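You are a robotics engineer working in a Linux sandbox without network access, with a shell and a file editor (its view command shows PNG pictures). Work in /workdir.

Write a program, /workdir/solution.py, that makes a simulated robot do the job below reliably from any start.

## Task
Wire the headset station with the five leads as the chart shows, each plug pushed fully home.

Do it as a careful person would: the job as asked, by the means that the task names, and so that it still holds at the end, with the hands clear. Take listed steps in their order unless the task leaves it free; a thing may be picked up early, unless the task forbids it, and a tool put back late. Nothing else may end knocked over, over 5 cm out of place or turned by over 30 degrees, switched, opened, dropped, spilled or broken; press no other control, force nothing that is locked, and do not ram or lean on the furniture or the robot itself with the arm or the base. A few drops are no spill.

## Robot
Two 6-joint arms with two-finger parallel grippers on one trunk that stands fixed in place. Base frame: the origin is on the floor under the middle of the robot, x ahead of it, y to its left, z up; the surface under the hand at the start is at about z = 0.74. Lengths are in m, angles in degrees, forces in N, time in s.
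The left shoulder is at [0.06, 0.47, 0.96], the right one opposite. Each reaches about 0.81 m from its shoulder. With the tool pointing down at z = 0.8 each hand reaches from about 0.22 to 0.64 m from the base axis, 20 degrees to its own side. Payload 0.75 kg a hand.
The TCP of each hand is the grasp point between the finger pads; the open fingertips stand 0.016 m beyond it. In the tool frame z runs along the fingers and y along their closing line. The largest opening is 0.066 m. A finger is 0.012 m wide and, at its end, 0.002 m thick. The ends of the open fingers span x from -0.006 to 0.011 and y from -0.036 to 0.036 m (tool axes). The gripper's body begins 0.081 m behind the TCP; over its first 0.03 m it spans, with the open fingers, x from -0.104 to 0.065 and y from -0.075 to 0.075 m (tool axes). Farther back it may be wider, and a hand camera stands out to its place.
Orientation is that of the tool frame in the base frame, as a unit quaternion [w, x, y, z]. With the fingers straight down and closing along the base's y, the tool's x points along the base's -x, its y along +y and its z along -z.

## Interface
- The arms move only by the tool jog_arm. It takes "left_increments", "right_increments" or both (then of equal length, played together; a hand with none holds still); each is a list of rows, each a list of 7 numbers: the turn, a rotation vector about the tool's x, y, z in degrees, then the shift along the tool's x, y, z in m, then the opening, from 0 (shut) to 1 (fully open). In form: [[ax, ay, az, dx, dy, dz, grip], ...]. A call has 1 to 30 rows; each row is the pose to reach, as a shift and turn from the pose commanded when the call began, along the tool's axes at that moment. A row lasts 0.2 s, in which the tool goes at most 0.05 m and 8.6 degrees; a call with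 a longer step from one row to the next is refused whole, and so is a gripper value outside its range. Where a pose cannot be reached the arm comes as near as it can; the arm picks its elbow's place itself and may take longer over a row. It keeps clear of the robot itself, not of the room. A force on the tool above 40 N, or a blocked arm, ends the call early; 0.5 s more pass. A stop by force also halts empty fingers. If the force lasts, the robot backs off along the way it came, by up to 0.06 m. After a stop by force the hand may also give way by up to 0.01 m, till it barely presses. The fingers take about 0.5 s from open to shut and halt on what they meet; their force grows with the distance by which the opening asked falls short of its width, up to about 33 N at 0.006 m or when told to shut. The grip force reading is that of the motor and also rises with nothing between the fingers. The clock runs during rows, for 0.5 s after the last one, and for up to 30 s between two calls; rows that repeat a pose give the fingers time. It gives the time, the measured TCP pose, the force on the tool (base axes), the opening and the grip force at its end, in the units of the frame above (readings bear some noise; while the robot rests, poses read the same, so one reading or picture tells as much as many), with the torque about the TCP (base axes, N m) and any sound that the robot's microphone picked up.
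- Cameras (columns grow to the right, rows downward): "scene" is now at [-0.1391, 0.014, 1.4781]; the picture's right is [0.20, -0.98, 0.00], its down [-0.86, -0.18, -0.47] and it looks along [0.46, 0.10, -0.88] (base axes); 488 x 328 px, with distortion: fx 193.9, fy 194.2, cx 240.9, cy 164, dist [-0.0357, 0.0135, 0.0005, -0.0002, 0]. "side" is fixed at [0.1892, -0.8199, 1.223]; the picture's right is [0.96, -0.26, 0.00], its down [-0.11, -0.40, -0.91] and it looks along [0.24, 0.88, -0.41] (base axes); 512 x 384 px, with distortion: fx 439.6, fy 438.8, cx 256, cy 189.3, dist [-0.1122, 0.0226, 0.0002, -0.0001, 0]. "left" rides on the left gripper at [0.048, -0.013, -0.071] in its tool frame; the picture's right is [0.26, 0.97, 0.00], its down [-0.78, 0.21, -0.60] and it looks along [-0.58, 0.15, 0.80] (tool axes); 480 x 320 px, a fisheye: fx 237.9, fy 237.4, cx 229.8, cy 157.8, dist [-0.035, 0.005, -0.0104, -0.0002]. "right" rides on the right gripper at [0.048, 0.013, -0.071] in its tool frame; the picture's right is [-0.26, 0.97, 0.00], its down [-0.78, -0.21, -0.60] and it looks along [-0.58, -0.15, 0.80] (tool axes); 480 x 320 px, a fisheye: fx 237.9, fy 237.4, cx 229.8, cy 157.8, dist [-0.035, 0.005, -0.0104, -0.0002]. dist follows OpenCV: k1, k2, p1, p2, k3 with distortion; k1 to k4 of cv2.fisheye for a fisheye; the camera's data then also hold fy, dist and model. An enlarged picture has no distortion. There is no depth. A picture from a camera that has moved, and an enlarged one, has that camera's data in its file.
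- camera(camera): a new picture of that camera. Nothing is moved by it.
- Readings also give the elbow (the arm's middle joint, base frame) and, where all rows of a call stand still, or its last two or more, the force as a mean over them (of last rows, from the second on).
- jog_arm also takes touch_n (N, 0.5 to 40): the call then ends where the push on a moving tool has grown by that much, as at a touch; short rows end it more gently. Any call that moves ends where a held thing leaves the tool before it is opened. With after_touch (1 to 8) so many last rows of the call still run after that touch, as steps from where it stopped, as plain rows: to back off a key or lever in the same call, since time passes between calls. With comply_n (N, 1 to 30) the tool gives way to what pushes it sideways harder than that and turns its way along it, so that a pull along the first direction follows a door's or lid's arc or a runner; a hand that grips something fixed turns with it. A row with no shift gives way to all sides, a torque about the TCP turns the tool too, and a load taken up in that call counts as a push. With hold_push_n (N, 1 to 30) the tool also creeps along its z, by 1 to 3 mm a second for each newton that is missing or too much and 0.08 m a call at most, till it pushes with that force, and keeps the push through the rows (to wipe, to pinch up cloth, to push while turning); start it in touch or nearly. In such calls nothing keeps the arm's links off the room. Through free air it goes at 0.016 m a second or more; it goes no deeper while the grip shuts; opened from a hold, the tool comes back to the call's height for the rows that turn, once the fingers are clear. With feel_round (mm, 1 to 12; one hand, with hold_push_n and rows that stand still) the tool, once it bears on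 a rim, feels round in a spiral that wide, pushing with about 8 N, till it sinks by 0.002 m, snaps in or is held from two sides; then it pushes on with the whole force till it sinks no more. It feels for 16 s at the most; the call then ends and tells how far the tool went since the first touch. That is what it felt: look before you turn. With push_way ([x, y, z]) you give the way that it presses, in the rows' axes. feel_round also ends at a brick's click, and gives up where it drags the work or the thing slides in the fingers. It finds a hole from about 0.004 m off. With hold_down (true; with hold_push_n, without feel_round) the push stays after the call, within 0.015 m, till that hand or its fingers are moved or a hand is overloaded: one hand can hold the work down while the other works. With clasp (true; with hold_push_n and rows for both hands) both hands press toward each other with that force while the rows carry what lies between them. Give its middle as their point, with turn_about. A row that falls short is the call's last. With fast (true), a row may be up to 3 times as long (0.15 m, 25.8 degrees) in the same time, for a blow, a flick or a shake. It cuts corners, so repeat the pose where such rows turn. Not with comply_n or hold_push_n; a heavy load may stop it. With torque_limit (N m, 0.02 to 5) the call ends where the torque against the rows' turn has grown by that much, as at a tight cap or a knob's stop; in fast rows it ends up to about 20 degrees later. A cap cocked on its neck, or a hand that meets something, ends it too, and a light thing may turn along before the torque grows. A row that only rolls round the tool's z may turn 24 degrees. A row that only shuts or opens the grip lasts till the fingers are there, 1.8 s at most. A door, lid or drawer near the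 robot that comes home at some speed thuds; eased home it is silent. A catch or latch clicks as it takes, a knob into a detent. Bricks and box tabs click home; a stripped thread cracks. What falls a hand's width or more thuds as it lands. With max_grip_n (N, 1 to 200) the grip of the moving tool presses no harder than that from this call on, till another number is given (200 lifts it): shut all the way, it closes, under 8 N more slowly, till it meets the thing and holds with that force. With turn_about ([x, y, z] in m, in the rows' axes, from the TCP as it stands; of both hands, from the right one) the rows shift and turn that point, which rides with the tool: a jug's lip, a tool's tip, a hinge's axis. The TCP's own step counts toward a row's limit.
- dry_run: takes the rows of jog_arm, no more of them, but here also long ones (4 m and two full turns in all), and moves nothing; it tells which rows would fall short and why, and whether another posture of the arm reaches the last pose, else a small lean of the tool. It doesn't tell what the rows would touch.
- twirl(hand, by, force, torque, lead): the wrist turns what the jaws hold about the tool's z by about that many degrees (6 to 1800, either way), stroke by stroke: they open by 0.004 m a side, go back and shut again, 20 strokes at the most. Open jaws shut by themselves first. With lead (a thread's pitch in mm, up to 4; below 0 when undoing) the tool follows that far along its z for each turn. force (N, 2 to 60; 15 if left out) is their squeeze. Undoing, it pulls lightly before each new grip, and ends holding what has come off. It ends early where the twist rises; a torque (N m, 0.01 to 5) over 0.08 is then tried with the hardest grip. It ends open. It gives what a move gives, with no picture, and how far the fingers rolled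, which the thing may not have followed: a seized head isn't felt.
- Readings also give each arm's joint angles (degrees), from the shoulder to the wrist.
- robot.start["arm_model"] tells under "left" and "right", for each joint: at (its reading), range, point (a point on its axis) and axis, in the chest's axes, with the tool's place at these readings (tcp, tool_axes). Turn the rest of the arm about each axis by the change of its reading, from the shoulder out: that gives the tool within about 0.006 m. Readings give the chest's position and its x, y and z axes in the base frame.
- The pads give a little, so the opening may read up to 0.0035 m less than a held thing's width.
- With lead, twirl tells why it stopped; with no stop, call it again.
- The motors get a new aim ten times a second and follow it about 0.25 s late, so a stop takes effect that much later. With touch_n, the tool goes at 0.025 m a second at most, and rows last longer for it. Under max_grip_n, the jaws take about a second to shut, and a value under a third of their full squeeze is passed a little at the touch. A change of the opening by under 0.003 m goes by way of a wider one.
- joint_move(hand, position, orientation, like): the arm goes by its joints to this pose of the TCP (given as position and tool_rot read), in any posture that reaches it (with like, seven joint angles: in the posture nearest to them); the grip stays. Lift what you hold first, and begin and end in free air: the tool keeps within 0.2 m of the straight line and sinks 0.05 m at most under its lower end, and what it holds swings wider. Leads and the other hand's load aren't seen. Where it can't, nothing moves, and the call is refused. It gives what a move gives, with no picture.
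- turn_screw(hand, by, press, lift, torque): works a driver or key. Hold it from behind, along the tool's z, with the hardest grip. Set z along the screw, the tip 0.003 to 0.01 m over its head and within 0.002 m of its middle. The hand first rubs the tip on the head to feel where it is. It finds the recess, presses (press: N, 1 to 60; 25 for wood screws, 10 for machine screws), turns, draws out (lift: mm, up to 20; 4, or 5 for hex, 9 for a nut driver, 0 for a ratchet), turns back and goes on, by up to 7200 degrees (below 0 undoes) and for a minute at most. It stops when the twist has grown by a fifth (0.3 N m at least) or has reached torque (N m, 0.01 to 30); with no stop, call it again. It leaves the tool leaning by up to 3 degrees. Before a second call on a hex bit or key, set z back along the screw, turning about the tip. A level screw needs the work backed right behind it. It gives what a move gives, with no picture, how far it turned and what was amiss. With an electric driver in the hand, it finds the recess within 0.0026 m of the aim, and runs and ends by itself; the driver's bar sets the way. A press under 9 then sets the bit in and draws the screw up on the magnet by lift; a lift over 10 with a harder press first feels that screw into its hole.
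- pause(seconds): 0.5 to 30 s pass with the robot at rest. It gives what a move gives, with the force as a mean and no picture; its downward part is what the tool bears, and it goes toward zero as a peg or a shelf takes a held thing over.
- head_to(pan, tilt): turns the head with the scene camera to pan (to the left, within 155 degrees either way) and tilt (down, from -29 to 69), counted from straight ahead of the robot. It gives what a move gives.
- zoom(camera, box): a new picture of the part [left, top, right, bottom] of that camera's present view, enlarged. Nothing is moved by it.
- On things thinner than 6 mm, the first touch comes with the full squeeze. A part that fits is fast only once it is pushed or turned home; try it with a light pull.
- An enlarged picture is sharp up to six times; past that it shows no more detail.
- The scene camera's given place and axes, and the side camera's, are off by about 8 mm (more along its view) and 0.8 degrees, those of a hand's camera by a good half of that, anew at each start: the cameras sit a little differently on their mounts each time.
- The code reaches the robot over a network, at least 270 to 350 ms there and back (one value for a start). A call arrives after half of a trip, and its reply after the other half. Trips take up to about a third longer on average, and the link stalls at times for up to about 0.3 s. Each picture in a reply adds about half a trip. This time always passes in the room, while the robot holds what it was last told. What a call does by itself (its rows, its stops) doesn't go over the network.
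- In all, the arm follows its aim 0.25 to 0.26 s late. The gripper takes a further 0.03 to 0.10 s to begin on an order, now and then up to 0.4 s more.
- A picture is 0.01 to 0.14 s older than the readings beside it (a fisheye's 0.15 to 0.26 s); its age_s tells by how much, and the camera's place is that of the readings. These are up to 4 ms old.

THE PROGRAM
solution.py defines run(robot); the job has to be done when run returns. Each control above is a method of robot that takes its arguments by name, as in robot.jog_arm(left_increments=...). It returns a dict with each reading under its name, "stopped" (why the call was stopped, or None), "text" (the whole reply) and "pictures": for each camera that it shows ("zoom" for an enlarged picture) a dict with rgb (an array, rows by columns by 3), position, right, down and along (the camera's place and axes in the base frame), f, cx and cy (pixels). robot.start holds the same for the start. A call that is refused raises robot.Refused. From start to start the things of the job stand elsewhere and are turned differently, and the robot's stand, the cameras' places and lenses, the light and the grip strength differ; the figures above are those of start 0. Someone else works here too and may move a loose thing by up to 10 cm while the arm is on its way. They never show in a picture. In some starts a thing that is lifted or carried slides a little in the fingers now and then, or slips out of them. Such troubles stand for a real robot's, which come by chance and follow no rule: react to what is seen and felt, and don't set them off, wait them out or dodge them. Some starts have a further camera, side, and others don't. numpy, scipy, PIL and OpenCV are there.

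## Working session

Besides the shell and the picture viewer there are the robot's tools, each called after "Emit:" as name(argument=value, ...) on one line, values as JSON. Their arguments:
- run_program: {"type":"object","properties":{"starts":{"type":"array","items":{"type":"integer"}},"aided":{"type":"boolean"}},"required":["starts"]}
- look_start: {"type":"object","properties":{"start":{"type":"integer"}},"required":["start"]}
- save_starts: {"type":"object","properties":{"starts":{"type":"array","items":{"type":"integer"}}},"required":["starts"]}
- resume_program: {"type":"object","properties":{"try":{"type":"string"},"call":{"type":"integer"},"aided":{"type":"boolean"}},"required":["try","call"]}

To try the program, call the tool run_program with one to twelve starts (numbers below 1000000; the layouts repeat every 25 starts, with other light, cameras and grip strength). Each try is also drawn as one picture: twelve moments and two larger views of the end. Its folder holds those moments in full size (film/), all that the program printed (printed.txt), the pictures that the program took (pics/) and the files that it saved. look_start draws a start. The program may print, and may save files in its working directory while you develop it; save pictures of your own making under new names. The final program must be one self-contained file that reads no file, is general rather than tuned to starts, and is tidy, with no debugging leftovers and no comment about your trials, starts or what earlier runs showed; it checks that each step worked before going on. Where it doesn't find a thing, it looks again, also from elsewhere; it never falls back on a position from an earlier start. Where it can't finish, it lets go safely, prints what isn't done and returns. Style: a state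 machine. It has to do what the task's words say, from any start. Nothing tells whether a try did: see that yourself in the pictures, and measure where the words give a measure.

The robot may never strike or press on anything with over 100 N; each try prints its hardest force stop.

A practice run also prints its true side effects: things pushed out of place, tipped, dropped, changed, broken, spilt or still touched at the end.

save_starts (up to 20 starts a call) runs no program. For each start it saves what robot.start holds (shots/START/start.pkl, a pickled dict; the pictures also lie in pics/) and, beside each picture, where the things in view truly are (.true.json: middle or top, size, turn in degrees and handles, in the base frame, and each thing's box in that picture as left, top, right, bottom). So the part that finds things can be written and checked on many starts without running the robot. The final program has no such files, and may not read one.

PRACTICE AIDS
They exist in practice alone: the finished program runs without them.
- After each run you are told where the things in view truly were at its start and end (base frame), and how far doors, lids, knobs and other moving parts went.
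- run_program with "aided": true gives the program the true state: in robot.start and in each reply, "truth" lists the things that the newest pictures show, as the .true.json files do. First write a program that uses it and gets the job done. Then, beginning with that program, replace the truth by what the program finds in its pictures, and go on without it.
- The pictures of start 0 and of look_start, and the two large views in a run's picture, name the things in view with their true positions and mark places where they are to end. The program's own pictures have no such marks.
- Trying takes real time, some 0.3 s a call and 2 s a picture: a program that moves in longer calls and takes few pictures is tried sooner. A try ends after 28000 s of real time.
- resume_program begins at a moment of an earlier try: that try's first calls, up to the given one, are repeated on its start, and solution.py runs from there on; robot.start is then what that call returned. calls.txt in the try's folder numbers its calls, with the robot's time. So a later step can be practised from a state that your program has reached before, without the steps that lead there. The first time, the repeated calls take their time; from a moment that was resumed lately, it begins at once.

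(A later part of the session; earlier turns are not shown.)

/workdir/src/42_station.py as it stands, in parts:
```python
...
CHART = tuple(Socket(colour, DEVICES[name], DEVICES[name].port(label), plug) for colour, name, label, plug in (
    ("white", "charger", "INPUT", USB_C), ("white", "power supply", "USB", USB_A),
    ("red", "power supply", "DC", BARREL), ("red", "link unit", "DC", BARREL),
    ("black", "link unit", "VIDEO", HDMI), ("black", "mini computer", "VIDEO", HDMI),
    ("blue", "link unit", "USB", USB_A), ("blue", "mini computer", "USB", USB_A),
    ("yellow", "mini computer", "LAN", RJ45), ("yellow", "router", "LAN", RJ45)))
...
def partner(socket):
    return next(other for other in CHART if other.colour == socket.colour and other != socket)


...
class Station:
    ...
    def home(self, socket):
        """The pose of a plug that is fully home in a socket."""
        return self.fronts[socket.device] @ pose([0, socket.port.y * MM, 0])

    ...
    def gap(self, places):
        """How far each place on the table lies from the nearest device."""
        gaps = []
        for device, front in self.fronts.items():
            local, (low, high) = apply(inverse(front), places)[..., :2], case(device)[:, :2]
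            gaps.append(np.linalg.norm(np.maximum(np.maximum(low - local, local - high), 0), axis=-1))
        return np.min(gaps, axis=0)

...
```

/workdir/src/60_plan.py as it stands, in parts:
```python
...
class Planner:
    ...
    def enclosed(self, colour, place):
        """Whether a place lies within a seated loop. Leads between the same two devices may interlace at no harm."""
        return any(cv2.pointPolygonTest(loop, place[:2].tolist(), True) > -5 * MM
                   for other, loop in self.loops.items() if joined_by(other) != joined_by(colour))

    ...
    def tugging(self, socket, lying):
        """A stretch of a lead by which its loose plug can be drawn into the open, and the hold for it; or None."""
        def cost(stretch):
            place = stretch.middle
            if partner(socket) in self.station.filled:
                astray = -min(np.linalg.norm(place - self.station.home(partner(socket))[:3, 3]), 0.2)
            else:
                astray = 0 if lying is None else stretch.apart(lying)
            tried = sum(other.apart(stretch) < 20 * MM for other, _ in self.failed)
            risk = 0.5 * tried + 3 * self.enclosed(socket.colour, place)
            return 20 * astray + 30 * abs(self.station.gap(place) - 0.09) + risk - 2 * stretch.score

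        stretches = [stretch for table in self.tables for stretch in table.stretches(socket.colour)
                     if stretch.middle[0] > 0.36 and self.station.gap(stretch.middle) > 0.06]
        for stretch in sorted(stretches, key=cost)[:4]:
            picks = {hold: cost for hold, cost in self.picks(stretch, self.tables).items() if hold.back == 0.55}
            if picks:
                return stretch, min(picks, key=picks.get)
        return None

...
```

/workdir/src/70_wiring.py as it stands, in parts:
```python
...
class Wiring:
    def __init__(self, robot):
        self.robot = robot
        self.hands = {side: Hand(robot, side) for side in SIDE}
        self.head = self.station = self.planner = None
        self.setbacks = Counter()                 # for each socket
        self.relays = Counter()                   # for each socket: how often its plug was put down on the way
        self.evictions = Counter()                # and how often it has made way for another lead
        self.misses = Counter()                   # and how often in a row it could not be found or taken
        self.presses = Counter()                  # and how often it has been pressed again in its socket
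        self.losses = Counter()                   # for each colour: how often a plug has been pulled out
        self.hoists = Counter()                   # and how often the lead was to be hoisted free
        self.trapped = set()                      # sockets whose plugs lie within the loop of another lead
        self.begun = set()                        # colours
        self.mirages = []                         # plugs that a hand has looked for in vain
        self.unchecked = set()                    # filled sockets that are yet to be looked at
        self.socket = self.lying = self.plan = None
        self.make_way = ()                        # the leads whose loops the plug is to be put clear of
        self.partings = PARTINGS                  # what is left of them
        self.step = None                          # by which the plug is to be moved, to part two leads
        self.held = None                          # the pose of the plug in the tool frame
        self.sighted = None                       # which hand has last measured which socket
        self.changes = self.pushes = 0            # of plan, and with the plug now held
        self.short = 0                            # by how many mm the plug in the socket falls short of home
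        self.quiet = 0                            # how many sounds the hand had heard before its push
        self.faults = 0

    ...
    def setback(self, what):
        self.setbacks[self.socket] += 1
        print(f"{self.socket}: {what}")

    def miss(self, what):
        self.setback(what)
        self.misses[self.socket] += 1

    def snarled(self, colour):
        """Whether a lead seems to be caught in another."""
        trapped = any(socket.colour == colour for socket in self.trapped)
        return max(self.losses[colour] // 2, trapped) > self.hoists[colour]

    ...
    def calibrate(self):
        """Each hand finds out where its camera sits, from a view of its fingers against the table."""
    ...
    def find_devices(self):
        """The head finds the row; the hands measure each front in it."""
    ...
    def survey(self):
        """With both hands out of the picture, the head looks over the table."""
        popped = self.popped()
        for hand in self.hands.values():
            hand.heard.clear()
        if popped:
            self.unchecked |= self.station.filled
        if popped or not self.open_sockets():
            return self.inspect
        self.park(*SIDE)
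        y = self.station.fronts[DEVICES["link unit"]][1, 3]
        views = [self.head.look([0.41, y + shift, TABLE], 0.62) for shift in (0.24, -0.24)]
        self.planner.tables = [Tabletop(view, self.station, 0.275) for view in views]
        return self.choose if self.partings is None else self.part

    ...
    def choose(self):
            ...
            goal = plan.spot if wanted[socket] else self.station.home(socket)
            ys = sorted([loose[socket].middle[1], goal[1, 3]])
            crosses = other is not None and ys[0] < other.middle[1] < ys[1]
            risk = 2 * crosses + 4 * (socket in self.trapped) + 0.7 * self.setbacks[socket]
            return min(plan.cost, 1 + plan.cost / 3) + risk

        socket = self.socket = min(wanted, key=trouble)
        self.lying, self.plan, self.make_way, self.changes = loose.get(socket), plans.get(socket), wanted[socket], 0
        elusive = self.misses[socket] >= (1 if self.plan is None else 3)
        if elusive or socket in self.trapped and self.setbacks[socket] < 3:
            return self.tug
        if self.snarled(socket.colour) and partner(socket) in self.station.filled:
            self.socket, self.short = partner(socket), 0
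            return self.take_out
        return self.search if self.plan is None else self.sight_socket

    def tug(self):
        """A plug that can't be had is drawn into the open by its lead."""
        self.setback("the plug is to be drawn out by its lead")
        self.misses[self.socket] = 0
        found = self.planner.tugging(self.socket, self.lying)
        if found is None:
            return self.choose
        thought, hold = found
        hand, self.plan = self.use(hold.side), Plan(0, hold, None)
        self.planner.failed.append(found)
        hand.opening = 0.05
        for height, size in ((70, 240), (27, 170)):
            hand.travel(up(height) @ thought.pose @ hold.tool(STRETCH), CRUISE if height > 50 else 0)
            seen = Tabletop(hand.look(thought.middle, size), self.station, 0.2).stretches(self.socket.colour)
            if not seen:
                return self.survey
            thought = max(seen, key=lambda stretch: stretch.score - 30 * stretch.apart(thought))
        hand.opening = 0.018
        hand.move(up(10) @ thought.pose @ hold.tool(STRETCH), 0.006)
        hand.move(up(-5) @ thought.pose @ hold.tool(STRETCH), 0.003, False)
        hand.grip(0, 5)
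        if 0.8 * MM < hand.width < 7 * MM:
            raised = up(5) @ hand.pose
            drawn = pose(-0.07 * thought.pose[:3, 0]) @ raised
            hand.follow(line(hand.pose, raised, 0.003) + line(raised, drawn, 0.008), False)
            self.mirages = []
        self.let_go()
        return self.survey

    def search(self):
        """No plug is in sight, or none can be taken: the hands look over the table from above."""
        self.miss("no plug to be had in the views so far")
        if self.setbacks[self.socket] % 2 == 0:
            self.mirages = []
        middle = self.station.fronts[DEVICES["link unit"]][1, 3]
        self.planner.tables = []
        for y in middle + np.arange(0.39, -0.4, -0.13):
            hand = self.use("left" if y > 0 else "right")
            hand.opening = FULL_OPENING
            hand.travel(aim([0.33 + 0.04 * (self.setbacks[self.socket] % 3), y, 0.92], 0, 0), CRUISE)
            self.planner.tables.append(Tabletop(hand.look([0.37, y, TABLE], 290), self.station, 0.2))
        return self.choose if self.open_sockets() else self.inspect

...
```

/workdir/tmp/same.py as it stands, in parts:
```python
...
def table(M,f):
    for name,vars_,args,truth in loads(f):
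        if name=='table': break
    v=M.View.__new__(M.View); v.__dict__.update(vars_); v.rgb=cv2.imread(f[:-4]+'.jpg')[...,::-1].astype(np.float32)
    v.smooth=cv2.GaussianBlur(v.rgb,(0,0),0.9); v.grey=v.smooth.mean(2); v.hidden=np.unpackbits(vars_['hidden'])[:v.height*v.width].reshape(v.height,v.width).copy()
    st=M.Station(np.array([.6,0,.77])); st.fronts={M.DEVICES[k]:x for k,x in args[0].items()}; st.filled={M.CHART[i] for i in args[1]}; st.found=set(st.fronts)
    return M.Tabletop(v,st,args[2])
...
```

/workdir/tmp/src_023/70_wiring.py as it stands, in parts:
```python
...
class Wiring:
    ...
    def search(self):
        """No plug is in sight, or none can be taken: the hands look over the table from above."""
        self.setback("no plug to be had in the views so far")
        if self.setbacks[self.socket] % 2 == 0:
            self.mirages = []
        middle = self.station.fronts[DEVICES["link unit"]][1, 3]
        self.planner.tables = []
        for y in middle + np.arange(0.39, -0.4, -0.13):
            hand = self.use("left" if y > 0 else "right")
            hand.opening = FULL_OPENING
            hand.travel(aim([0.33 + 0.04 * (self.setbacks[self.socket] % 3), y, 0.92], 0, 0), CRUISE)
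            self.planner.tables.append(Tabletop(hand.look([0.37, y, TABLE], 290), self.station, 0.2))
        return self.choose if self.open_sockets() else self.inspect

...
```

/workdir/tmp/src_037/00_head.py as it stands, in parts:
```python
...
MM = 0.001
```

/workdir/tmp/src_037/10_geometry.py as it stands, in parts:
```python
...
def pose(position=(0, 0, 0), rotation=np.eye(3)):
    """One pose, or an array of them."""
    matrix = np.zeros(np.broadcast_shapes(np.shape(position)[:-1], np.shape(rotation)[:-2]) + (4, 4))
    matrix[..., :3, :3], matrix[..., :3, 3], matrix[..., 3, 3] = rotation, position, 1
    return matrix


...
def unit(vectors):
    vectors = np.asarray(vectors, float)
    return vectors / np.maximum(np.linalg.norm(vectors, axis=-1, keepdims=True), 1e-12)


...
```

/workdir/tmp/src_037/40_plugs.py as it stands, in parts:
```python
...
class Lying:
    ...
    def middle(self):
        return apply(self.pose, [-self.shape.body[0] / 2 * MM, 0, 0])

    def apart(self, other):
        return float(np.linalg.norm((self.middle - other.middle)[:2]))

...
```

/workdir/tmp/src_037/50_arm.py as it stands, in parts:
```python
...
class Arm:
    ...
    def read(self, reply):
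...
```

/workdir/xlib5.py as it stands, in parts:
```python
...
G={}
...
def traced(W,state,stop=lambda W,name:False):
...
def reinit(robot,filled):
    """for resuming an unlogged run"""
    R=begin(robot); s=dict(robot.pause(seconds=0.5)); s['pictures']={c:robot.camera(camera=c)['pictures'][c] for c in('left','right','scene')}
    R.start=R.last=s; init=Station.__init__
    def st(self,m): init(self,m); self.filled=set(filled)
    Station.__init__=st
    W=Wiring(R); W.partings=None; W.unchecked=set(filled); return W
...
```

```bash
cd /workdir; python3 - <<'E'
def rep(a,b,n=1):
    global s
    assert s.count(a)==n,(a,s.count(a))
    s=s.replace(a,b)
p='src/60_plan.py'; s=open(p).read()
a=s.index('        def cost(stretch):'); b=s.index('        for stretch in sorted(stretches, key=cost)')
s=s[:a]+'''        def cost(stretch):
            place, astray = stretch.middle, 0 if lying is None else stretch.apart(lying)
            if partner(socket) in self.station.filled:
                to_seated = self.station.home(partner(socket))[:3, 3] - place
                astray = -min(np.linalg.norm(to_seated), 0.2) if unit(to_seated) @ stretch.pose[:3, 0] < 0.86 else math.inf
            tried = sum(other.apart(stretch) < 20 * MM for other, _ in self.failed)
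            risk = 0.5 * tried + 3 * self.enclosed(socket.colour, place)
            return 20 * astray + 30 * abs(self.station.gap(place) - 0.09) + risk - 2 * stretch.score

        stretches = [stretch for table in self.tables for stretch in table.stretches(socket.colour)
                     if stretch.middle[0] > 0.36 and self.station.gap(stretch.middle) > 0.06 and cost(stretch) < math.inf]
'''+s[b:]
a=s.index('        def cost(stretch):'); b=s.index('        for stretch in sorted(stretches, key=cost)')
s=s[:a]+'''        seated = self.station.home(partner(socket))[:3, 3] if partner(socket) in self.station.filled else None

        def usable(stretch):
            strains = seated is not None and unit(seated - stretch.middle) @ stretch.pose[:3, 0] > 0.86
            return stretch.middle[0] > 0.36 and self.station.gap(stretch.middle) > 0.06 and not strains

        def cost(stretch):
            place = stretch.middle
            if seated is not None:
                astray = -min(np.linalg.norm(place - seated), 0.2)
            else:
                astray = 0 if lying is None else stretch.apart(lying)
            tried = sum(other.apart(stretch) < 20 * MM for other, _ in self.failed)
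            risk = 0.5 * tried + 3 * self.enclosed(socket.colour, place)
            return 20 * astray + 30 * abs(self.station.gap(place) - 0.09) + risk - 2 * stretch.score

        stretches = [stretch for table in self.tables for stretch in table.stretches(socket.colour) if usable(stretch)]
'''+s[b:]
open(p,'w').write(s)
p='src/70_wiring.py'; s=open(p).read()
rep('self.station, 0.275) for view in views]\n','self.station, 0.24) for view in views]\n        self.searched = False\n')
rep('''        self.planner.tables = []
''','''        self.planner.tables, self.searched = [], True
''')
rep('''        self.losses = Counter()                   # for each colour: how often a plug has been pulled out
''','''        self.snags = Counter()                    # for each colour: how often a plug was pulled out or not to be had
''')
rep('self.losses[','self.snags[',2)
rep('''        self.mirages = []                         # plugs''','''        self.searched = False                     # whether the latest views of the table are those of the hands
        self.mirages = []                         # plugs''')
a=s.index('        elusive = '); b=s.index('    def tug(self):')
s=s[:a]+'''        if socket in self.trapped and self.setbacks[socket] < 3:
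            return self.tug
        if self.snarled(socket.colour) and partner(socket) in self.station.filled:
            self.socket, self.short = partner(socket), 0
            return self.take_out
        if self.plan is None and not self.searched:
            return self.search
        return self.tug if self.plan is None or self.misses[socket] >= 3 else self.sight_socket

'''+s[b:]
rep('''        if found is None:
            return self.choose
''','''        if found is None:
            self.snags[self.socket.colour] += 1
            return self.survey
''')
rep('''        self.miss("no plug to be had in the views so far")
''','''        self.setback("no plug to be had in the views so far")
''')
open(p,'w').write(s)
E
awk 'length>120{print FILENAME": "FNR}' src/*.py; sed -n '/def choose/,/def sight_socket/p' src/70_wiring.py
```

```text
    def choose(self):
        """Picks the next plug: one of the lead whose turn it is, or one that this lead's loop would cover."""
        loose, planner = self.all_loose(), self.planner
        planner.loops = loops(planner.tables, self.station)
        self.trapped = {socket for socket, lying in loose.items()
                        if lying.score > 0.5 and planner.enclosed(socket.colour, lying.middle)}
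        order = planner.lead_order(self.open_colours(), loose)
        first = min(order, key=lambda colour: (sum(self.setbacks[socket] for socket in self.open_sockets(colour)) // 5,
                                               not self.snarled(colour), colour not in self.begun))
        in_the_way = {socket: (first, *order[:order.index(socket.colour)]) for socket, lying in loose.items()
                      if socket.colour != first and lying.score > 0.5 and planner.covering(first, lying.middle) > 0.4
                      and self.evictions[socket] < 3 and self.setbacks[socket] < 5}
        wanted = in_the_way or dict.fromkeys(self.open_sockets(first), ())
        plans = {socket: self.make_plan(socket, loose[socket], planner.picks(loose[socket], planner.tables), make_way)
                 for socket, make_way in wanted.items() if socket in loose}

        def trouble(socket):
            plan, other = plans.get(socket), loose.get(partner(socket))
            if plan is None:
                return math.inf
            goal = plan.spot if wanted[socket] else self.station.home(socket)
            ys = sorted([loose[socket].middle[1], goal[1, 3]])
            crosses = other is not None and ys[0] < other.middle[1] < ys[1]
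            risk = 2 * crosses + 4 * (socket in self.trapped) + 0.7 * self.setbacks[socket]
            return min(plan.cost, 1 + plan.cost / 3) + risk

        socket = self.socket = min(wanted, key=trouble)
        self.lying, self.plan, self.make_way, self.changes = loose.get(socket), plans.get(socket), wanted[socket], 0
        if socket in self.trapped and self.setbacks[socket] < 3:
            return self.tug
        if self.snarled(socket.colour) and partner(socket) in self.station.filled:
            self.socket, self.short = partner(socket), 0
            return self.take_out
        if self.plan is None and not self.searched:
            return self.search
        return self.tug if self.plan is None or self.misses[socket] >= 3 else self.sight_socket

    def tug(self):
        """A plug that can't be had is drawn into the open by its lead."""
        self.setback("the plug is to be drawn out by its lead")
        self.misses[self.socket] = 0
        found = self.planner.tugging(self.socket, self.lying)
        if found is None:
            self.snags[self.socket.colour] += 1
            return self.survey
        thought, hold = found
        hand, self.plan = self.use(hold.side), Plan(0, hold, None)
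        self.planner.failed.append(found)
        hand.opening = 0.05
        for height, size in ((70, 240), (27, 170)):
            hand.travel(up(height) @ thought.pose @ hold.tool(STRETCH), CRUISE if height > 50 else 0)
            seen = Tabletop(hand.look(thought.middle, size), self.station, 0.2).stretches(self.socket.colour)
            if not seen:
                return self.survey
            thought = max(seen, key=lambda stretch: stretch.score - 30 * stretch.apart(thought))
        hand.opening = 0.018
        hand.move(up(10) @ thought.pose @ hold.tool(STRETCH), 0.006)
        hand.move(up(-5) @ thought.pose @ hold.tool(STRETCH), 0.003, False)
        hand.grip(0, 5)
        if 0.8 * MM < hand.width < 7 * MM:
            raised = up(5) @ hand.pose
            drawn = pose(-0.07 * thought.pose[:3, 0]) @ raised
            hand.follow(line(hand.pose, raised, 0.003) + line(raised, drawn, 0.008), False)
            self.mirages = []
        self.let_go()
        return self.survey

    def search(self):
        """No plug is in sight, or none can be taken: the hands look over the table from above."""
        self.setback("no plug to be had in the views so far")
        if self.setbacks[self.socket] % 2 == 0:
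            self.mirages = []
        middle = self.station.fronts[DEVICES["link unit"]][1, 3]
        self.planner.tables, self.searched = [], True
        for y in middle + np.arange(0.39, -0.4, -0.13):
            hand = self.use("left" if y > 0 else "right")
            hand.opening = FULL_OPENING
            hand.travel(aim([0.33 + 0.04 * (self.setbacks[self.socket] % 3), y, 0.92], 0, 0), CRUISE)
            self.planner.tables.append(Tabletop(hand.look([0.37, y, TABLE], 290), self.station, 0.2))
        return self.choose if self.open_sockets() else self.inspect

    def sight_socket(self):
```

```bash
cd /workdir; sed -i 's/if self.setbacks\[self.socket\] % 2 == 0:/if self.setbacks[self.socket] % 3 == 0:/' src/70_wiring.py; cat > exp.py <<'E'
def run(robot):
    t=robot.start['clock']; G['verbose']=('take_out','hoist','press_again')
    W=reinit(robot,[s for s in CHART if s.colour!='blue'] if t<1000 else CHART)
    def first():
        W.calibrate(); W.find_devices(); return W.survey
    if t>1000:
        def first():
            W.calibrate(); W.find_devices(); return W.inspect
    traced(W,first,lambda W,n:n=='survey' and sum(W.setbacks.values())>=24)
E
sh mkexp.sh
```

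```text
(no output)
```

Emit:
resume_program(try="037_start201", call=362, aided=true)

```text
start 201: the program ran to its end; ended at 1219 s after 107 calls; force stops 0; side effects: none; picture: runs/040_start201/film.png
truly, at the start (base frame, m): white lead middle [0.409, 0.162, 0.743]; white plug middle [0.511, 0.161, 0.744], turned -104.0 degrees; white plug middle [0.503, 0.114, 0.745], turned -104.0 degrees; red lead middle [0.32, -0.145, 0.743]; red plug middle [0.425, -0.141, 0.746], turned -101.0 degrees; red plug middle [0.416, -0.188, 0.746], turned -101.0 degrees; black lead middle [0.364, 0.276, 0.743]; black plug middle [0.483, 0.286, 0.745], turned -97.0 degrees; black plug middle [0.477, 0.239, 0.745], turned -97.0 degrees; blue lead middle [0.403, 0.463, 0.743]; blue plug middle [0.508, 0.463, 0.745], turned -103.0 degrees; blue plug middle [0.498, 0.417, 0.745], turned -103.0 degrees; yellow lead middle [0.327, 0.018, 0.743]; yellow plug middle [0.42, 0.068, 0.746], turned -75.0 degrees; yellow plug middle [0.432, 0.021, 0.746], turned -75.0 degrees
truly, at the end (base frame, m): white lead middle [0.421, 0.398, 0.756]; white plug middle [0.52, 0.454, 0.768], turned -88.0 degrees; white plug middle [0.519, 0.341, 0.769], turned -90.0 degrees; red lead middle [0.42, 0.24, 0.756]; red plug middle [0.52, 0.289, 0.768], turned -90.0 degrees; red plug middle [0.52, 0.19, 0.768], turned -90.0 degrees; black lead middle [0.413, 0.04, 0.756]; black plug middle [0.519, 0.14, 0.768], turned -89.0 degrees; black plug middle [0.519, -0.06, 0.768], turned -91.0 degrees; blue lead middle [0.42, 0.04, 0.755]; blue plug middle [0.519, 0.09, 0.769], turned -90.0 degrees; blue plug middle [0.519, -0.008, 0.768], turned -90.0 degrees; yellow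 lead middle [0.424, -0.172, 0.755]; yellow plug middle [0.523, -0.112, 0.768], turned -90.0 degrees; yellow plug middle [0.523, -0.23, 0.768], turned -90.0 degrees
```

Emit:
resume_program(try="037_start201", call=413, aided=true)

```text
start 201: the program ran to its end; ended at 3069 s after 807 calls; force stops 0; side effects: none; picture: runs/041_start201/film.png
truly, at the start (base frame, m): white lead middle [0.409, 0.162, 0.743]; white plug middle [0.511, 0.161, 0.744], turned -104.0 degrees; white plug middle [0.503, 0.114, 0.745], turned -104.0 degrees; red lead middle [0.32, -0.145, 0.743]; red plug middle [0.425, -0.141, 0.746], turned -101.0 degrees; red plug middle [0.416, -0.188, 0.746], turned -101.0 degrees; black lead middle [0.364, 0.276, 0.743]; black plug middle [0.483, 0.286, 0.745], turned -97.0 degrees; black plug middle [0.477, 0.239, 0.745], turned -97.0 degrees; blue lead middle [0.403, 0.463, 0.743]; blue plug middle [0.508, 0.463, 0.745], turned -103.0 degrees; blue plug middle [0.498, 0.417, 0.745], turned -103.0 degrees; yellow lead middle [0.327, 0.018, 0.743]; yellow plug middle [0.42, 0.068, 0.746], turned -75.0 degrees; yellow plug middle [0.432, 0.021, 0.746], turned -75.0 degrees
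truly, at the end (base frame, m): white lead middle [0.47, 0.37, 0.788]; white plug middle [0.519, 0.455, 0.768], turned -90.0 degrees; white plug middle [0.518, 0.341, 0.769], turned -90.0 degrees; red lead middle [0.42, 0.24, 0.755]; red plug middle [0.52, 0.289, 0.768], turned -90.0 degrees; red plug middle [0.52, 0.19, 0.768], turned -90.0 degrees; black lead middle [0.413, 0.047, 0.753]; black plug middle [0.518, 0.14, 0.768], turned -91.0 degrees; black plug middle [0.519, -0.06, 0.768], turned -91.0 degrees; blue lead middle [0.461, 0.1, 0.755]; blue plug middle [0.419, 0.062, 0.748], turned -133.0 degrees; blue plug middle [0.382, 0.12, 0.75], turned 85.0 degrees; yellow lead middle [0.424, -0.172, 0.755]; yellow plug middle [0.523, -0.112, 0.768], turned -90.0 degrees; yellow plug middle [0.523, -0.23, 0.768], turned -90.0 degrees; wiring chart middle [0.786, 0.206, 0.873], turned -81.0 degrees
white lead, charger INPUT: the plug has come out of its socket
blue lead, mini computer USB: the plug has come out of its socket
white lead, charger INPUT: no plug to be had in the views so far
white lead, charger INPUT: the fingers have not shut on the plug alone
white lead, charger INPUT: no plug to be had in the views so far
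white lead, charger INPUT: the plug can't be reached
white lead, charger INPUT: the plug has come out of its latch
white lead, charger INPUT: the plug doesn't go in
blue lead, link unit USB: the plug has come out of its socket
blue lead, mini computer USB: the plug has come out of its socket
blue lead, mini computer USB: the plug is no longer to be seen
blue lead, mini computer USB: the plug is no longer to be seen
blue lead, link unit USB: the fingers don't get down beside the plug
white lead, charger INPUT: the plug has swivelled in the fingers
blue lead, mini computer USB: no plug to be had in the views so far
blue lead, mini computer USB: no such plug where it seemed to lie
blue lead, mini computer USB: no plug to be had in the views so far
blue lead, mini computer USB: the plug is to be drawn out by its lead
white lead, power supply USB: the plug has come out of its socket
blue lead, link unit USB: the plug has come out of its socket
blue lead, link unit USB: the plug can't be reached
blue lead, mini computer USB: the plug has come out of its socket
blue lead, link unit USB: the fingers don't get down beside the plug
blue lead, link unit USB: the fingers don't get down beside the plug
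```

Emit:
resume_program(try="037_start207", call=505, aided=true)

```text
start 207: the program ran to its end; ended at 1483 s after 87 calls; force stops 0; side effects: none; picture: runs/042_start207/film.png
truly, at the start (base frame, m): white lead middle [0.403, -0.004, 0.743]; white plug middle [0.499, -0.035, 0.744], turned -121.0 degrees; white plug middle [0.48, -0.079, 0.745], turned -123.0 degrees; red lead middle [0.409, -0.367, 0.743]; red plug middle [0.496, -0.307, 0.746], turned -69.0 degrees; red plug middle [0.513, -0.352, 0.746], turned -69.0 degrees; black lead middle [0.375, 0.101, 0.743]; black plug middle [0.491, 0.123, 0.745], turned -87.0 degrees; black plug middle [0.493, 0.081, 0.745], turned -91.0 degrees; blue lead middle [0.397, 0.226, 0.743]; blue plug middle [0.484, 0.286, 0.745], turned -68.0 degrees; blue plug middle [0.502, 0.241, 0.745], turned -68.0 degrees; yellow lead middle [0.369, -0.202, 0.743]; yellow plug middle [0.472, -0.185, 0.746], turned -94.0 degrees; yellow plug middle [0.469, -0.233, 0.746], turned -94.0 degrees
truly, at the end (base frame, m): white lead middle [0.421, 0.199, 0.756]; white plug middle [0.519, 0.255, 0.768], turned -89.0 degrees; white plug middle [0.519, 0.141, 0.768], turned -91.0 degrees; red lead middle [0.429, 0.041, 0.758]; red plug middle [0.52, -0.01, 0.768], turned -90.0 degrees; red plug middle [0.52, 0.089, 0.768], turned -90.0 degrees; black lead middle [0.413, -0.16, 0.756]; black plug middle [0.519, -0.06, 0.768], turned -90.0 degrees; black plug middle [0.519, -0.26, 0.769], turned -91.0 degrees; blue lead middle [0.42, -0.164, 0.755]; blue plug middle [0.519, -0.11, 0.768], turned -92.0 degrees; blue plug middle [0.519, -0.208, 0.768], turned -90.0 degrees; yellow lead middle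 [0.424, -0.372, 0.755]; yellow plug middle [0.523, -0.312, 0.768], turned -90.0 degrees; yellow plug middle [0.523, -0.43, 0.768], turned -90.0 degrees
blue lead, mini computer USB: the plug has come out of its latch
```

```bash
cd /workdir; export OMP_NUM_THREADS=1 OPENBLAS_NUM_THREADS=1; grep -v "face\|gaps\|mount\|order\| tip \| gap \|inspect\|held\| lying [0-9]* OK\|sight_plug\|sight_socket\|survey\|choose\|align\|lift" runs/041_start201/out.txt | cut -c1-170 | sed -n 1,130p; python3 tmp/top2.py 041_start201 0 24 -0.2 0.6
```

```text
[0 t1077 r0] first 
!! white lead, charger INPUT: the plug has come out of its socket
[34 t1150 r39] press_again 
       move 35 l err [ 0.1 -0.3 -2.3] [-0.1  0.1  0.1] F [-5.8  1.4 -2.2] w 50.0
       move 37 l err [ 0.2  0.2 -0.2] [-0.1  0.1  0.1] F [-5.6  2.3 -2.1] w 29.8
       move 39 l err [-0.7 -0.   0.1] [-0.1  0.4  0.1] F [-7.6 -0.2 -1.9] w 17.0
       move 40 l err [ 0.1 -0.1 -0.2] [-0.2  0.2  0.3] F [-18.3   1.4  -4.9] w 17.0
       move 41 l err [ 0.3 -0.2 -0.2] [-0.2  0.1  0.5] F [-12.7  -1.2  -4. ] w 17.0
       move 42 l err [-1.1  0.3  0.4] [0.1 0.4 0.2] F [-2.3 -0.9 -0.6] w 17.0
       move 44 l err [1.3 0.1 0.1] [0.1 0.  0.1] F [ 7.8 -1.9 -1.9] w 25.8
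!! blue lead, mini computer USB: the plug has come out of its socket
     loose white USB-C(325 255 138 0.74)
     loose blue USB-A(256 98 -138 0.93)
[70 t1232 r89] search 
!! white lead, charger INPUT: no plug to be had in the views so far
     loose white USB-C(327 245 132 0.93)
     loose blue 
[88 t1280 r117] grasp white lead, charger INPUT Hold(side='left', tilt=-15, back=1.27) cost 3.76 spot [465. 395.] lying [304.9 258.9 741.6] 135
!! white lead, charger INPUT: the fingers have not shut on the plug alone
     loose white USB-C(325 255 138 0.72)
     loose blue USB-A(256 97 -138 0.94)
[100 t1306 r131] search 
!! white lead, charger INPUT: no plug to be had in the views so far
     loose white USB-C(322 243 132 0.95)
     loose blue USB-A(267 98 -132 0.46)
!! white lead, charger INPUT: the plug can't be reached
     loose white USB-C(325 255 138 0.71)
     loose blue USB-A(256 97 -138 0.94)
[126 t1379 r182] grasp blue lead, mini computer USB Hold(side='left', tilt=39, back=0.75) cost 0.26 spot None lying [238.   78.4 742.8] -137
[134 t1401 r198] carry 
[140 t1417 r232] push 
   >> 149 jog_arm None ['heard: snap']
     loose white USB-C(339 69 -150 0.94)
[161 t1470 r300] grasp white lead, charger INPUT Hold(side='left', tilt=15, back=0.55) cost -0.41 spot None lying [315.7  51.3 745.8] -148
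[168 t1488 r319] carry 
   >> 169 jog_arm None ['heard: pop, pop']
[173 t1500 r355] push 
[186 t1527 r410] push 
[201 t1559 r468] push 
[214 t1586 r514] push 
   >> 222 jog_arm None ['heard: snap']
!! white lead, charger INPUT: the plug has come out of its latch
[233 t1622 r565] take_out 
       move 234 l err [-0.5  1.1  0.1] [-0.1  0.1 -0.1] F [-2.7 -0.2 -0.2] w 50.4
       move 236 l err [-0.1  1.5  0.2] [-0.2 -0.1 -0.2] F [-5.   0.8  0. ] w 25.4
   >> 238 jog_arm None ['heard: pop']
[242 t1641 r594] push 
[255 t1668 r631] push 
[268 t1695 r666] push 
[281 t1722 r702] push 
[294 t1749 r741] push 
!! white lead, charger INPUT: the plug doesn't go in
[304 t1771 r774] give_back 
[305 t1776 r782] put_down 
!! blue lead, link unit USB: the plug has come out of its socket
!! blue lead, mini computer USB: the plug has come out of its socket
     loose white USB-C(467 449 -24 0.61)
     loose blue USB-A(504 131 -54 0.43) USB-A(487 129 -90 0.83)
[340 t1856 r853] grasp blue lead, mini computer USB Hold(side='left', tilt=36, back=0.36) cost 2.92 spot None lying [487.9  94.6 755.9] -87
     lying 97 NO USB-A 0.61 [487.9  94.6 755.9   0.    0.  -86.9] true blue plug d[14.1 -6.4  3.9] yaw -29 tilt 64 | USB-A:0.83>0.42
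!! blue lead, mini computer USB: the plug is no longer to be seen
     loose white USB-C(467 449 -24 0.61)
     loose blue USB-A(504 131 -54 0.42) USB-A(487 129 -90 0.82)
[349 t1885 r878] grasp blue lead, mini computer USB Hold(side='left', tilt=9, back=0.55) cost 3.95 spot [465.  20.] lying [488.1  97.9 754.3] -88
     lying 101 NO USB-A 0.61 [488.1  97.9 754.3   0.    0.  -87.8] true blue plug d[14.5 -3.1  2.3] yaw -30 tilt 64 | USB-A:0.83>0.49
!! blue lead, mini computer USB: the plug is no longer to be seen
     loose white USB-C(472 447 -30 0.63)
     loose blue USB-A(504 131 -54 0.42) USB-A(488 129 -84 0.83)
[358 t1914 r908] grasp blue lead, link unit USB Hold(side='left', tilt=-3, back=0.75) cost 3.28 spot [465.  65.] lying [492.5  99.9 747.7] -88
!! blue lead, link unit USB: the fingers don't get down beside the plug
     loose white USB-C(467 450 138 0.59)
     loose blue USB-A(503 129 -48 0.59) USB-A(486 127 -78 0.89)
[371 t1962 r949] grasp blue lead, mini computer USB Hold(side='left', tilt=18, back=0.36) cost 5.91 spot [465.   5.] lying [487.7 105.7 757.9] -87
[379 t1989 r976] hoist 
       move 380 l err [-1.6 -1.8 -2.6] [-0.   0.5  0.2] F [ 1.1 -4.3  2.4] w 17.0
[380 t1995 r990] put_down 
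     loose white USB-C(416 143 60 0.58)
     loose blue USB-A(361 160 -120 0.94) USB-A(459 28 -90 0.96)
[391 t2029 r1020] grasp white lead, charger INPUT Hold(side='left', tilt=6, back=0.55) cost 0.29 spot None lying [415.6 153.9 743.8] 62
[397 t2045 r1034] carry 
!! white lead, charger INPUT: the plug has swivelled in the fingers
[400 t2054 r1047] give_back 
[401 t2057 r1051] put_down 
     loose white USB-C(454 445 -30 0.64)
     loose blue USB-A(364 190 -90 0.92) USB-A(479 127 -102 0.94)
[412 t2086 r1079] grasp white lead, charger INPUT Hold(side='left', tilt=6, back=0.75) cost 0.76 spot None lying [451.5 415.6 751.9] -34
[418 t2104 r1094] carry 
[423 t2114 r1107] push 
   >> 427 jog_arm None ['heard: snap']
     loose blue USB-A(366 195 -96 0.95) USB-A(480 128 -102 0.93)
[439 t2152 r1143] grasp blue lead, link unit USB Hold(side='left', tilt=18, back=0.55) cost 0.06 spot None lying [357.8 161.9 744.7] -95
[446 t2170 r1154] carry 
[451 t2182 r1179] push 
   >> 458 jog_arm None ['heard: snap']
     loose blue USB-A(494 139 -120 0.54)
[465 t2212 r1218] search 
!! blue lead, mini computer USB: no plug to be had in the views so far
     loose blue USB-A(495 134 -108 0.57)
     lying 139 NO USB-A 0.57 [ 489.8  118.4  744.9   -0.    -0.  -108. ] true blue plug d[ 18.8   5.7 -13.1] yaw -70 tilt 57 | USB-A*:0.68>0.40
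!! blue lead, mini computer USB: no such plug where it seemed to lie
     loose blue USB-A(517 197 72 0.35)
[486 t2264 r1253] search 
!! blue lead, mini computer USB: no plug to be had in the views so far
     loose blue USB-A(508 195 84 0.42)
[501 t2294 r1269] tug 
!! blue lead, mini computer USB: the plug is to be drawn out by its lead
     stretches 0 
     stretches 0 
     stretches 7 (499 253 60 0.68) (518 213 60 0.64) (520 250 -60 0.55) (520 223 60 0.47) (513 203 60 0.39) (499 204 -60 0.34)
     stretches 8 (524 271 -60 0.79) (506 158 60 0.53) (520 280 -60 0.53) (503 271 60 0.44) (510 168 60 0.38) (507 188 -60 0.36)
     stretches 3 (503 141 60 0.56) (499 131 52 0.36) (509 150 52 0.33)
     stretches 0 
     stretches 0 
     tugging None
     loose blue USB-A(515 197 -78 0.36)
[504 t2300 r1274] take_out 
       move 505 l err [0.7 0.7 0.6] [ 0.  -0.1  0.1] F [ 4.3 -4.4 -0.6] w 50.0
       move 507 l err [-1.5 -1.  -0.1] [0.2 0.2 0.3] F [-7.2  7.1 -1.1] w 30.0
[508 t2314 r1280] hoist 
   >> 509 jog_arm None ['heard: pop']
       move 509 l err [ 1.1  2.9 -3.5] [-0.5  0.2 -0.1] F [ 2.3  0.7 -0.6] w 17.0
   >> 510 jog_arm None ['heard: pop']
       move 510 l err [-0.6 -0.  -1.2] [ 0.   0.4 -0.2] F [-1.6  4.2 -6.3] w 16.8
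[510 t2325 r1297] carry 
[515 t2337 r1312] push 
   >> 523 jog_arm None ['heard: snap']
[535 t2378 r1341] press_again 
       move 536 l err [-0.1  0.1  0.1] [-0.3  0.1 -0.1] F [ 2.4 -0.3 -1.6] w 50.0
       move 538 l err [-0.9  0.1 -0.6] [-0.   0.   0.2] F [-5.6  0.9 -1.1] w 26.0
       move 540 l err [-0.4  0.1 -0.2] [-0.  0.  0.] F [-6.8 -0.4 -1. ] w 12.6
```

View /workdir/tmp/m.png

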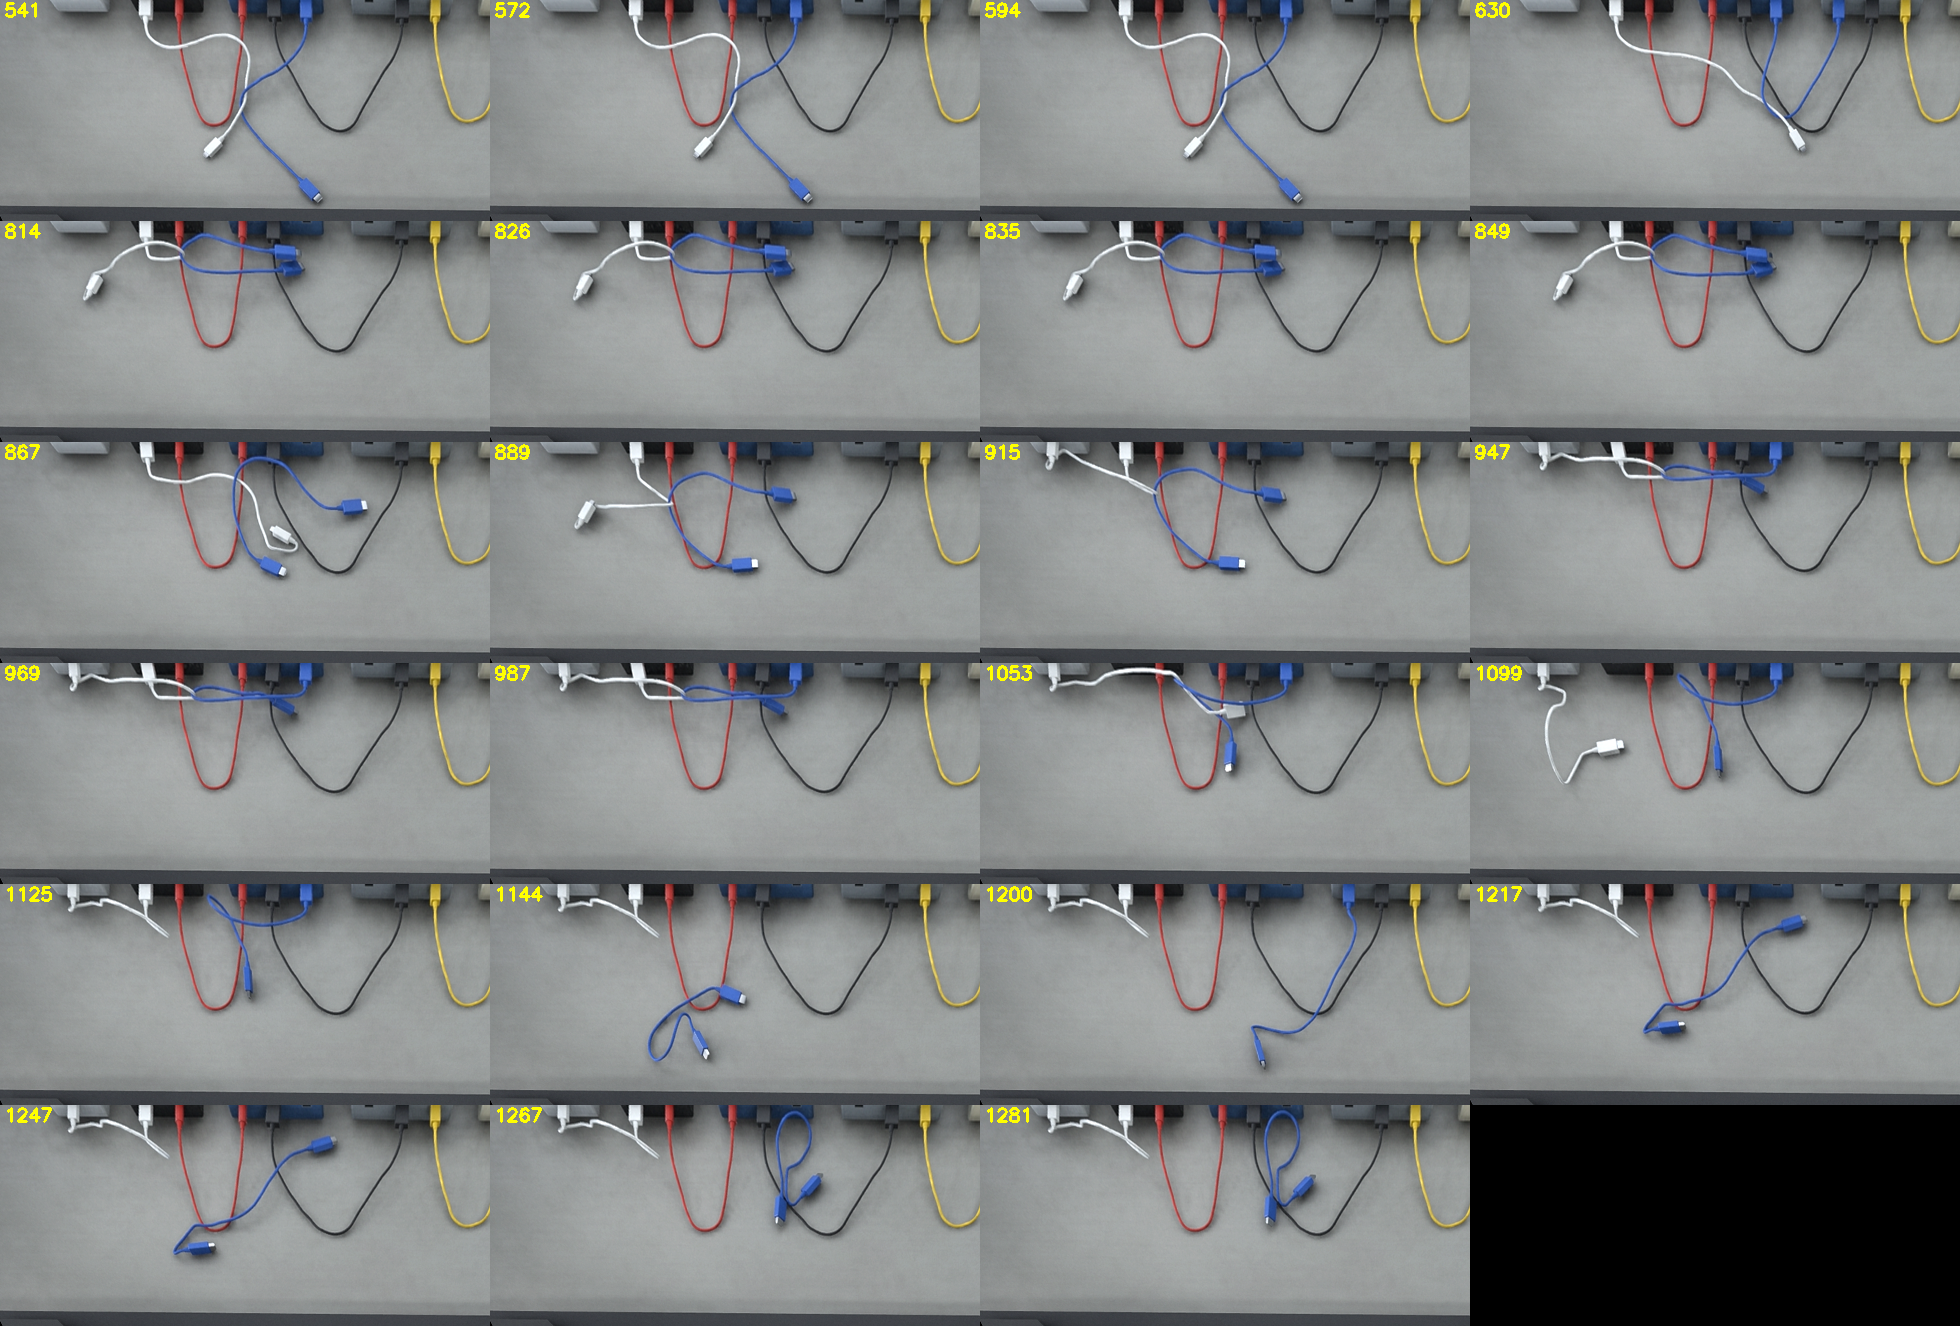

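```bash
cd /workdir; grep -v "face\|gaps\|mount\|order\| tip \| gap \|inspect\|held\| lying [0-9]* OK\|sight_plug\|sight_socket\|survey\|choose\|align\|lift\|move \|loose\|push" runs/041_start201/out.txt | cut -c1-150 | tail -32; echo; grep -v "face\|mount" runs/042_start207/out.txt | grep -A26 -B5 "latch" | cut -c1-130 | head -50; for d in runs/02[6-9]_* runs/03[0-7]_*; do n=$(grep -c "come out" $d/printed.txt); c=$(grep -c . $d/calls.txt); [ $c -gt 300 ] && echo -n "${d#runs/}:$n "; done
```

```text
[510 t2325 r1297] carry 
   >> 523 jog_arm None ['heard: snap']
[535 t2378 r1341] press_again 
!! white lead, power supply USB: the plug has come out of its socket
[569 t2447 r1382] take_out 
[573 t2461 r1388] hoist 
   >> 574 jog_arm None ['heard: pop']
[575 t2472 r1400] carry 
   >> 588 jog_arm None ['heard: snap']
[618 t2570 r1469] grasp white lead, power supply USB Hold(side='left', tilt=15, back=0.55) cost -0.19 spot None lying [419.8 344.6 743.5] -80
[624 t2585 r1480] carry 
   >> 633 jog_arm None ['heard: snap']
[643 t2634 r1520] grasp blue lead, mini computer USB Hold(side='left', tilt=18, back=0.36) cost 2.53 spot [360. 185.] lying [371.2 184.9 748.5] 178 TI
[650 t2653 r1532] put_down 
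   >> 656 jog_arm None ['heard: pop, thud']
[663 t2692 r1563] grasp blue lead, mini computer USB Hold(side='left', tilt=39, back=0.55) cost 0.36 spot None lying [366.9 176.4 747.9] -112
[669 t2708 r1574] carry 
   >> 683 jog_arm None ['heard: snap']
!! blue lead, link unit USB: the plug has come out of its socket
[716 t2817 r1654] grasp blue lead, link unit USB Hold(side='left', tilt=18, back=0.55) cost 0.77 spot [375. 200.] lying [259.9 129.9 749.4] -167 TIPPE
[722 t2832 r1664] put_down 
   >> 728 jog_arm None ['heard: pop']
!! blue lead, link unit USB: the plug can't be reached
!! blue lead, mini computer USB: the plug has come out of its socket
[762 t2940 r1747] grasp blue lead, link unit USB Hold(side='left', tilt=27, back=0.55) cost 3.07 spot [450.  65.] lying [322.5 243.2 744.4] -82 TIPPED
[770 t2962 r1762] hoist 
[772 t2970 r1772] put_down 
[782 t3003 r1798] grasp blue lead, link unit USB Hold(side='left', tilt=18, back=0.55) cost -0.03 spot None lying [430.1  60.7 746.7] -42
!! blue lead, link unit USB: the fingers don't get down beside the plug
[796 t3048 r1834] grasp blue lead, link unit USB Hold(side='left', tilt=15, back=0.55) cost 3.52 spot [435.  20.] lying [370.6 123.5 760.5] 172 TIPPED
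!! blue lead, link unit USB: the fingers don't get down beside the plug
END 803 3068.3 1850.261555671692

[34 t1385 r64] inspect 
     gap 15 USB-A 0.95 144 [-1.7  0.5 -0.4 -0.1  0.3 -7.1] 1.7218537652643195
     gap 16 USB-A 0.95 128 [-1.9  0.6 -0.2  0.1  0.3 -7.3] 1.9063584896685108
     gap 17 USB-A 0.95 131 [-1.8  0.6 -0.3  0.1  0.5 -6.8] 1.8276635245826622
     gap 18 USB-A 0.95 123 [-1.8  0.5 -0.4  0.1  0.6 -7.1] 1.8386061238355316
!! blue lead, mini computer USB: the plug has come out of its latch
[42 t1396 r75] take_out 
       move 43 r err [0.9 0.9 1.5] [-0.  -0.2  0.3] F [ 4.5  3.9 -0.2] w 49.7
       move 45 r err [-0.6 -0.6  1.1] [0. 0. 0.] F [ 0.2 -0.9 -0.2] w 29.6
[46 t1406 r84] align 
   >> 47 jog_arm None ['heard: pop']
     held 20 USB-A 0.93 126 d [ 0.   0.2 -0.2  0.1 -1.   0.9] sg [0.4 0.1 0.4 0.8 0.6 0.3] OK
[51 t1415 r103] push 
       tip 52 [-2.1 -1.6  0.7] F [ 0.8 -0.4 -1.3]
       tip 53 [ 2.2 -0.6 -0.2] F [-0.8  1.8 -2.7]
       tip 54 [ 3.5 -0.5 -0.4] F [-1.1  1.9  0.4]
       tip 55 [ 8.4 -0.3 -0.2] F [-11.2  -2.9  -2.9]
   >> 56 jog_arm None ['heard: snap']
       tip 56 [10.2 -0.7 -0.4] F [-10.3   1.1  -1.9]
[60 t1435 r127] survey 
[60 t1435 r127] inspect 
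     gap 22 USB-C 0.96 127 [ 0.4  0.2 -0.6 -0.4 -0.2  1. ] -0.3945541496658961
[63 t1443 r133] inspect 
     gap 23 USB-A 0.92 151 [ 0.3  0.3 -0.3  0.4  0.3 -0.6] -0.3275250728000112
[65 t1447 r137] inspect 
     gap 24 barrel 0.97 131 [ 0.4  0.1  0.7 -0.2 -0.9  0. ] -0.3953648754148331
[67 t1451 r140] inspect 
     gap 25 barrel 0.97 123 [ 0.4  0.1  0.5 -0.1 -0.4 -0.1] -0.403843395539602
[70 t1461 r147] inspect 
     gap 26 HDMI 0.92 153 [ 1.   0.   0.5 -0.3 -1.4  0.5] -0.9574938584016174
[72 t1464 r150] inspect 
     gap 27 USB-A 0.95 142 [ 0.4 -0.  -0.6 -0.4  0.7 -1.8] -0.38849819782027506
026_start16:0 026_start17:0 026_start18:0 026_start19:0 026_start20:0 026_start21:0 026_start22:0 026_start23:0 027_start0:0 027_start2:1 027_start23:2 027_start24:0 027_start4:0 027_start48:1 027_start7:0 027_start73:3 028_start26:0 030_start11:0 030_start2:0 030_start23:1 030_start24:0 030_start27:0 030_start48:0 031_start27:0 031_start36:0 031_start49:0 031_start52:2 031_start73:0 031_start77:0 031_start98:0 032_start100:0 032_start101:0 032_start102:0 032_start103:0 032_start104:0 032_start105:0 032_start106:0 032_start107:0 032_start108:0 032_start109:0 032_start110:0 032_start111:1 036_start1017:0 036_start1022:0 036_start1029:0 036_start1074:0 036_start111:4 036_start112:0 036_start113:0 036_start114:0 036_start115:0 036_start116:0 036_start118:0 036_start119:0 037_start200:0 037_start201:12 037_start202:1 037_start203:0 037_start204:0 037_start205:0 037_start206:0 037_start207:1 037_start208:0 037_start209:0 037_start210:0 037_start211:0 
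```

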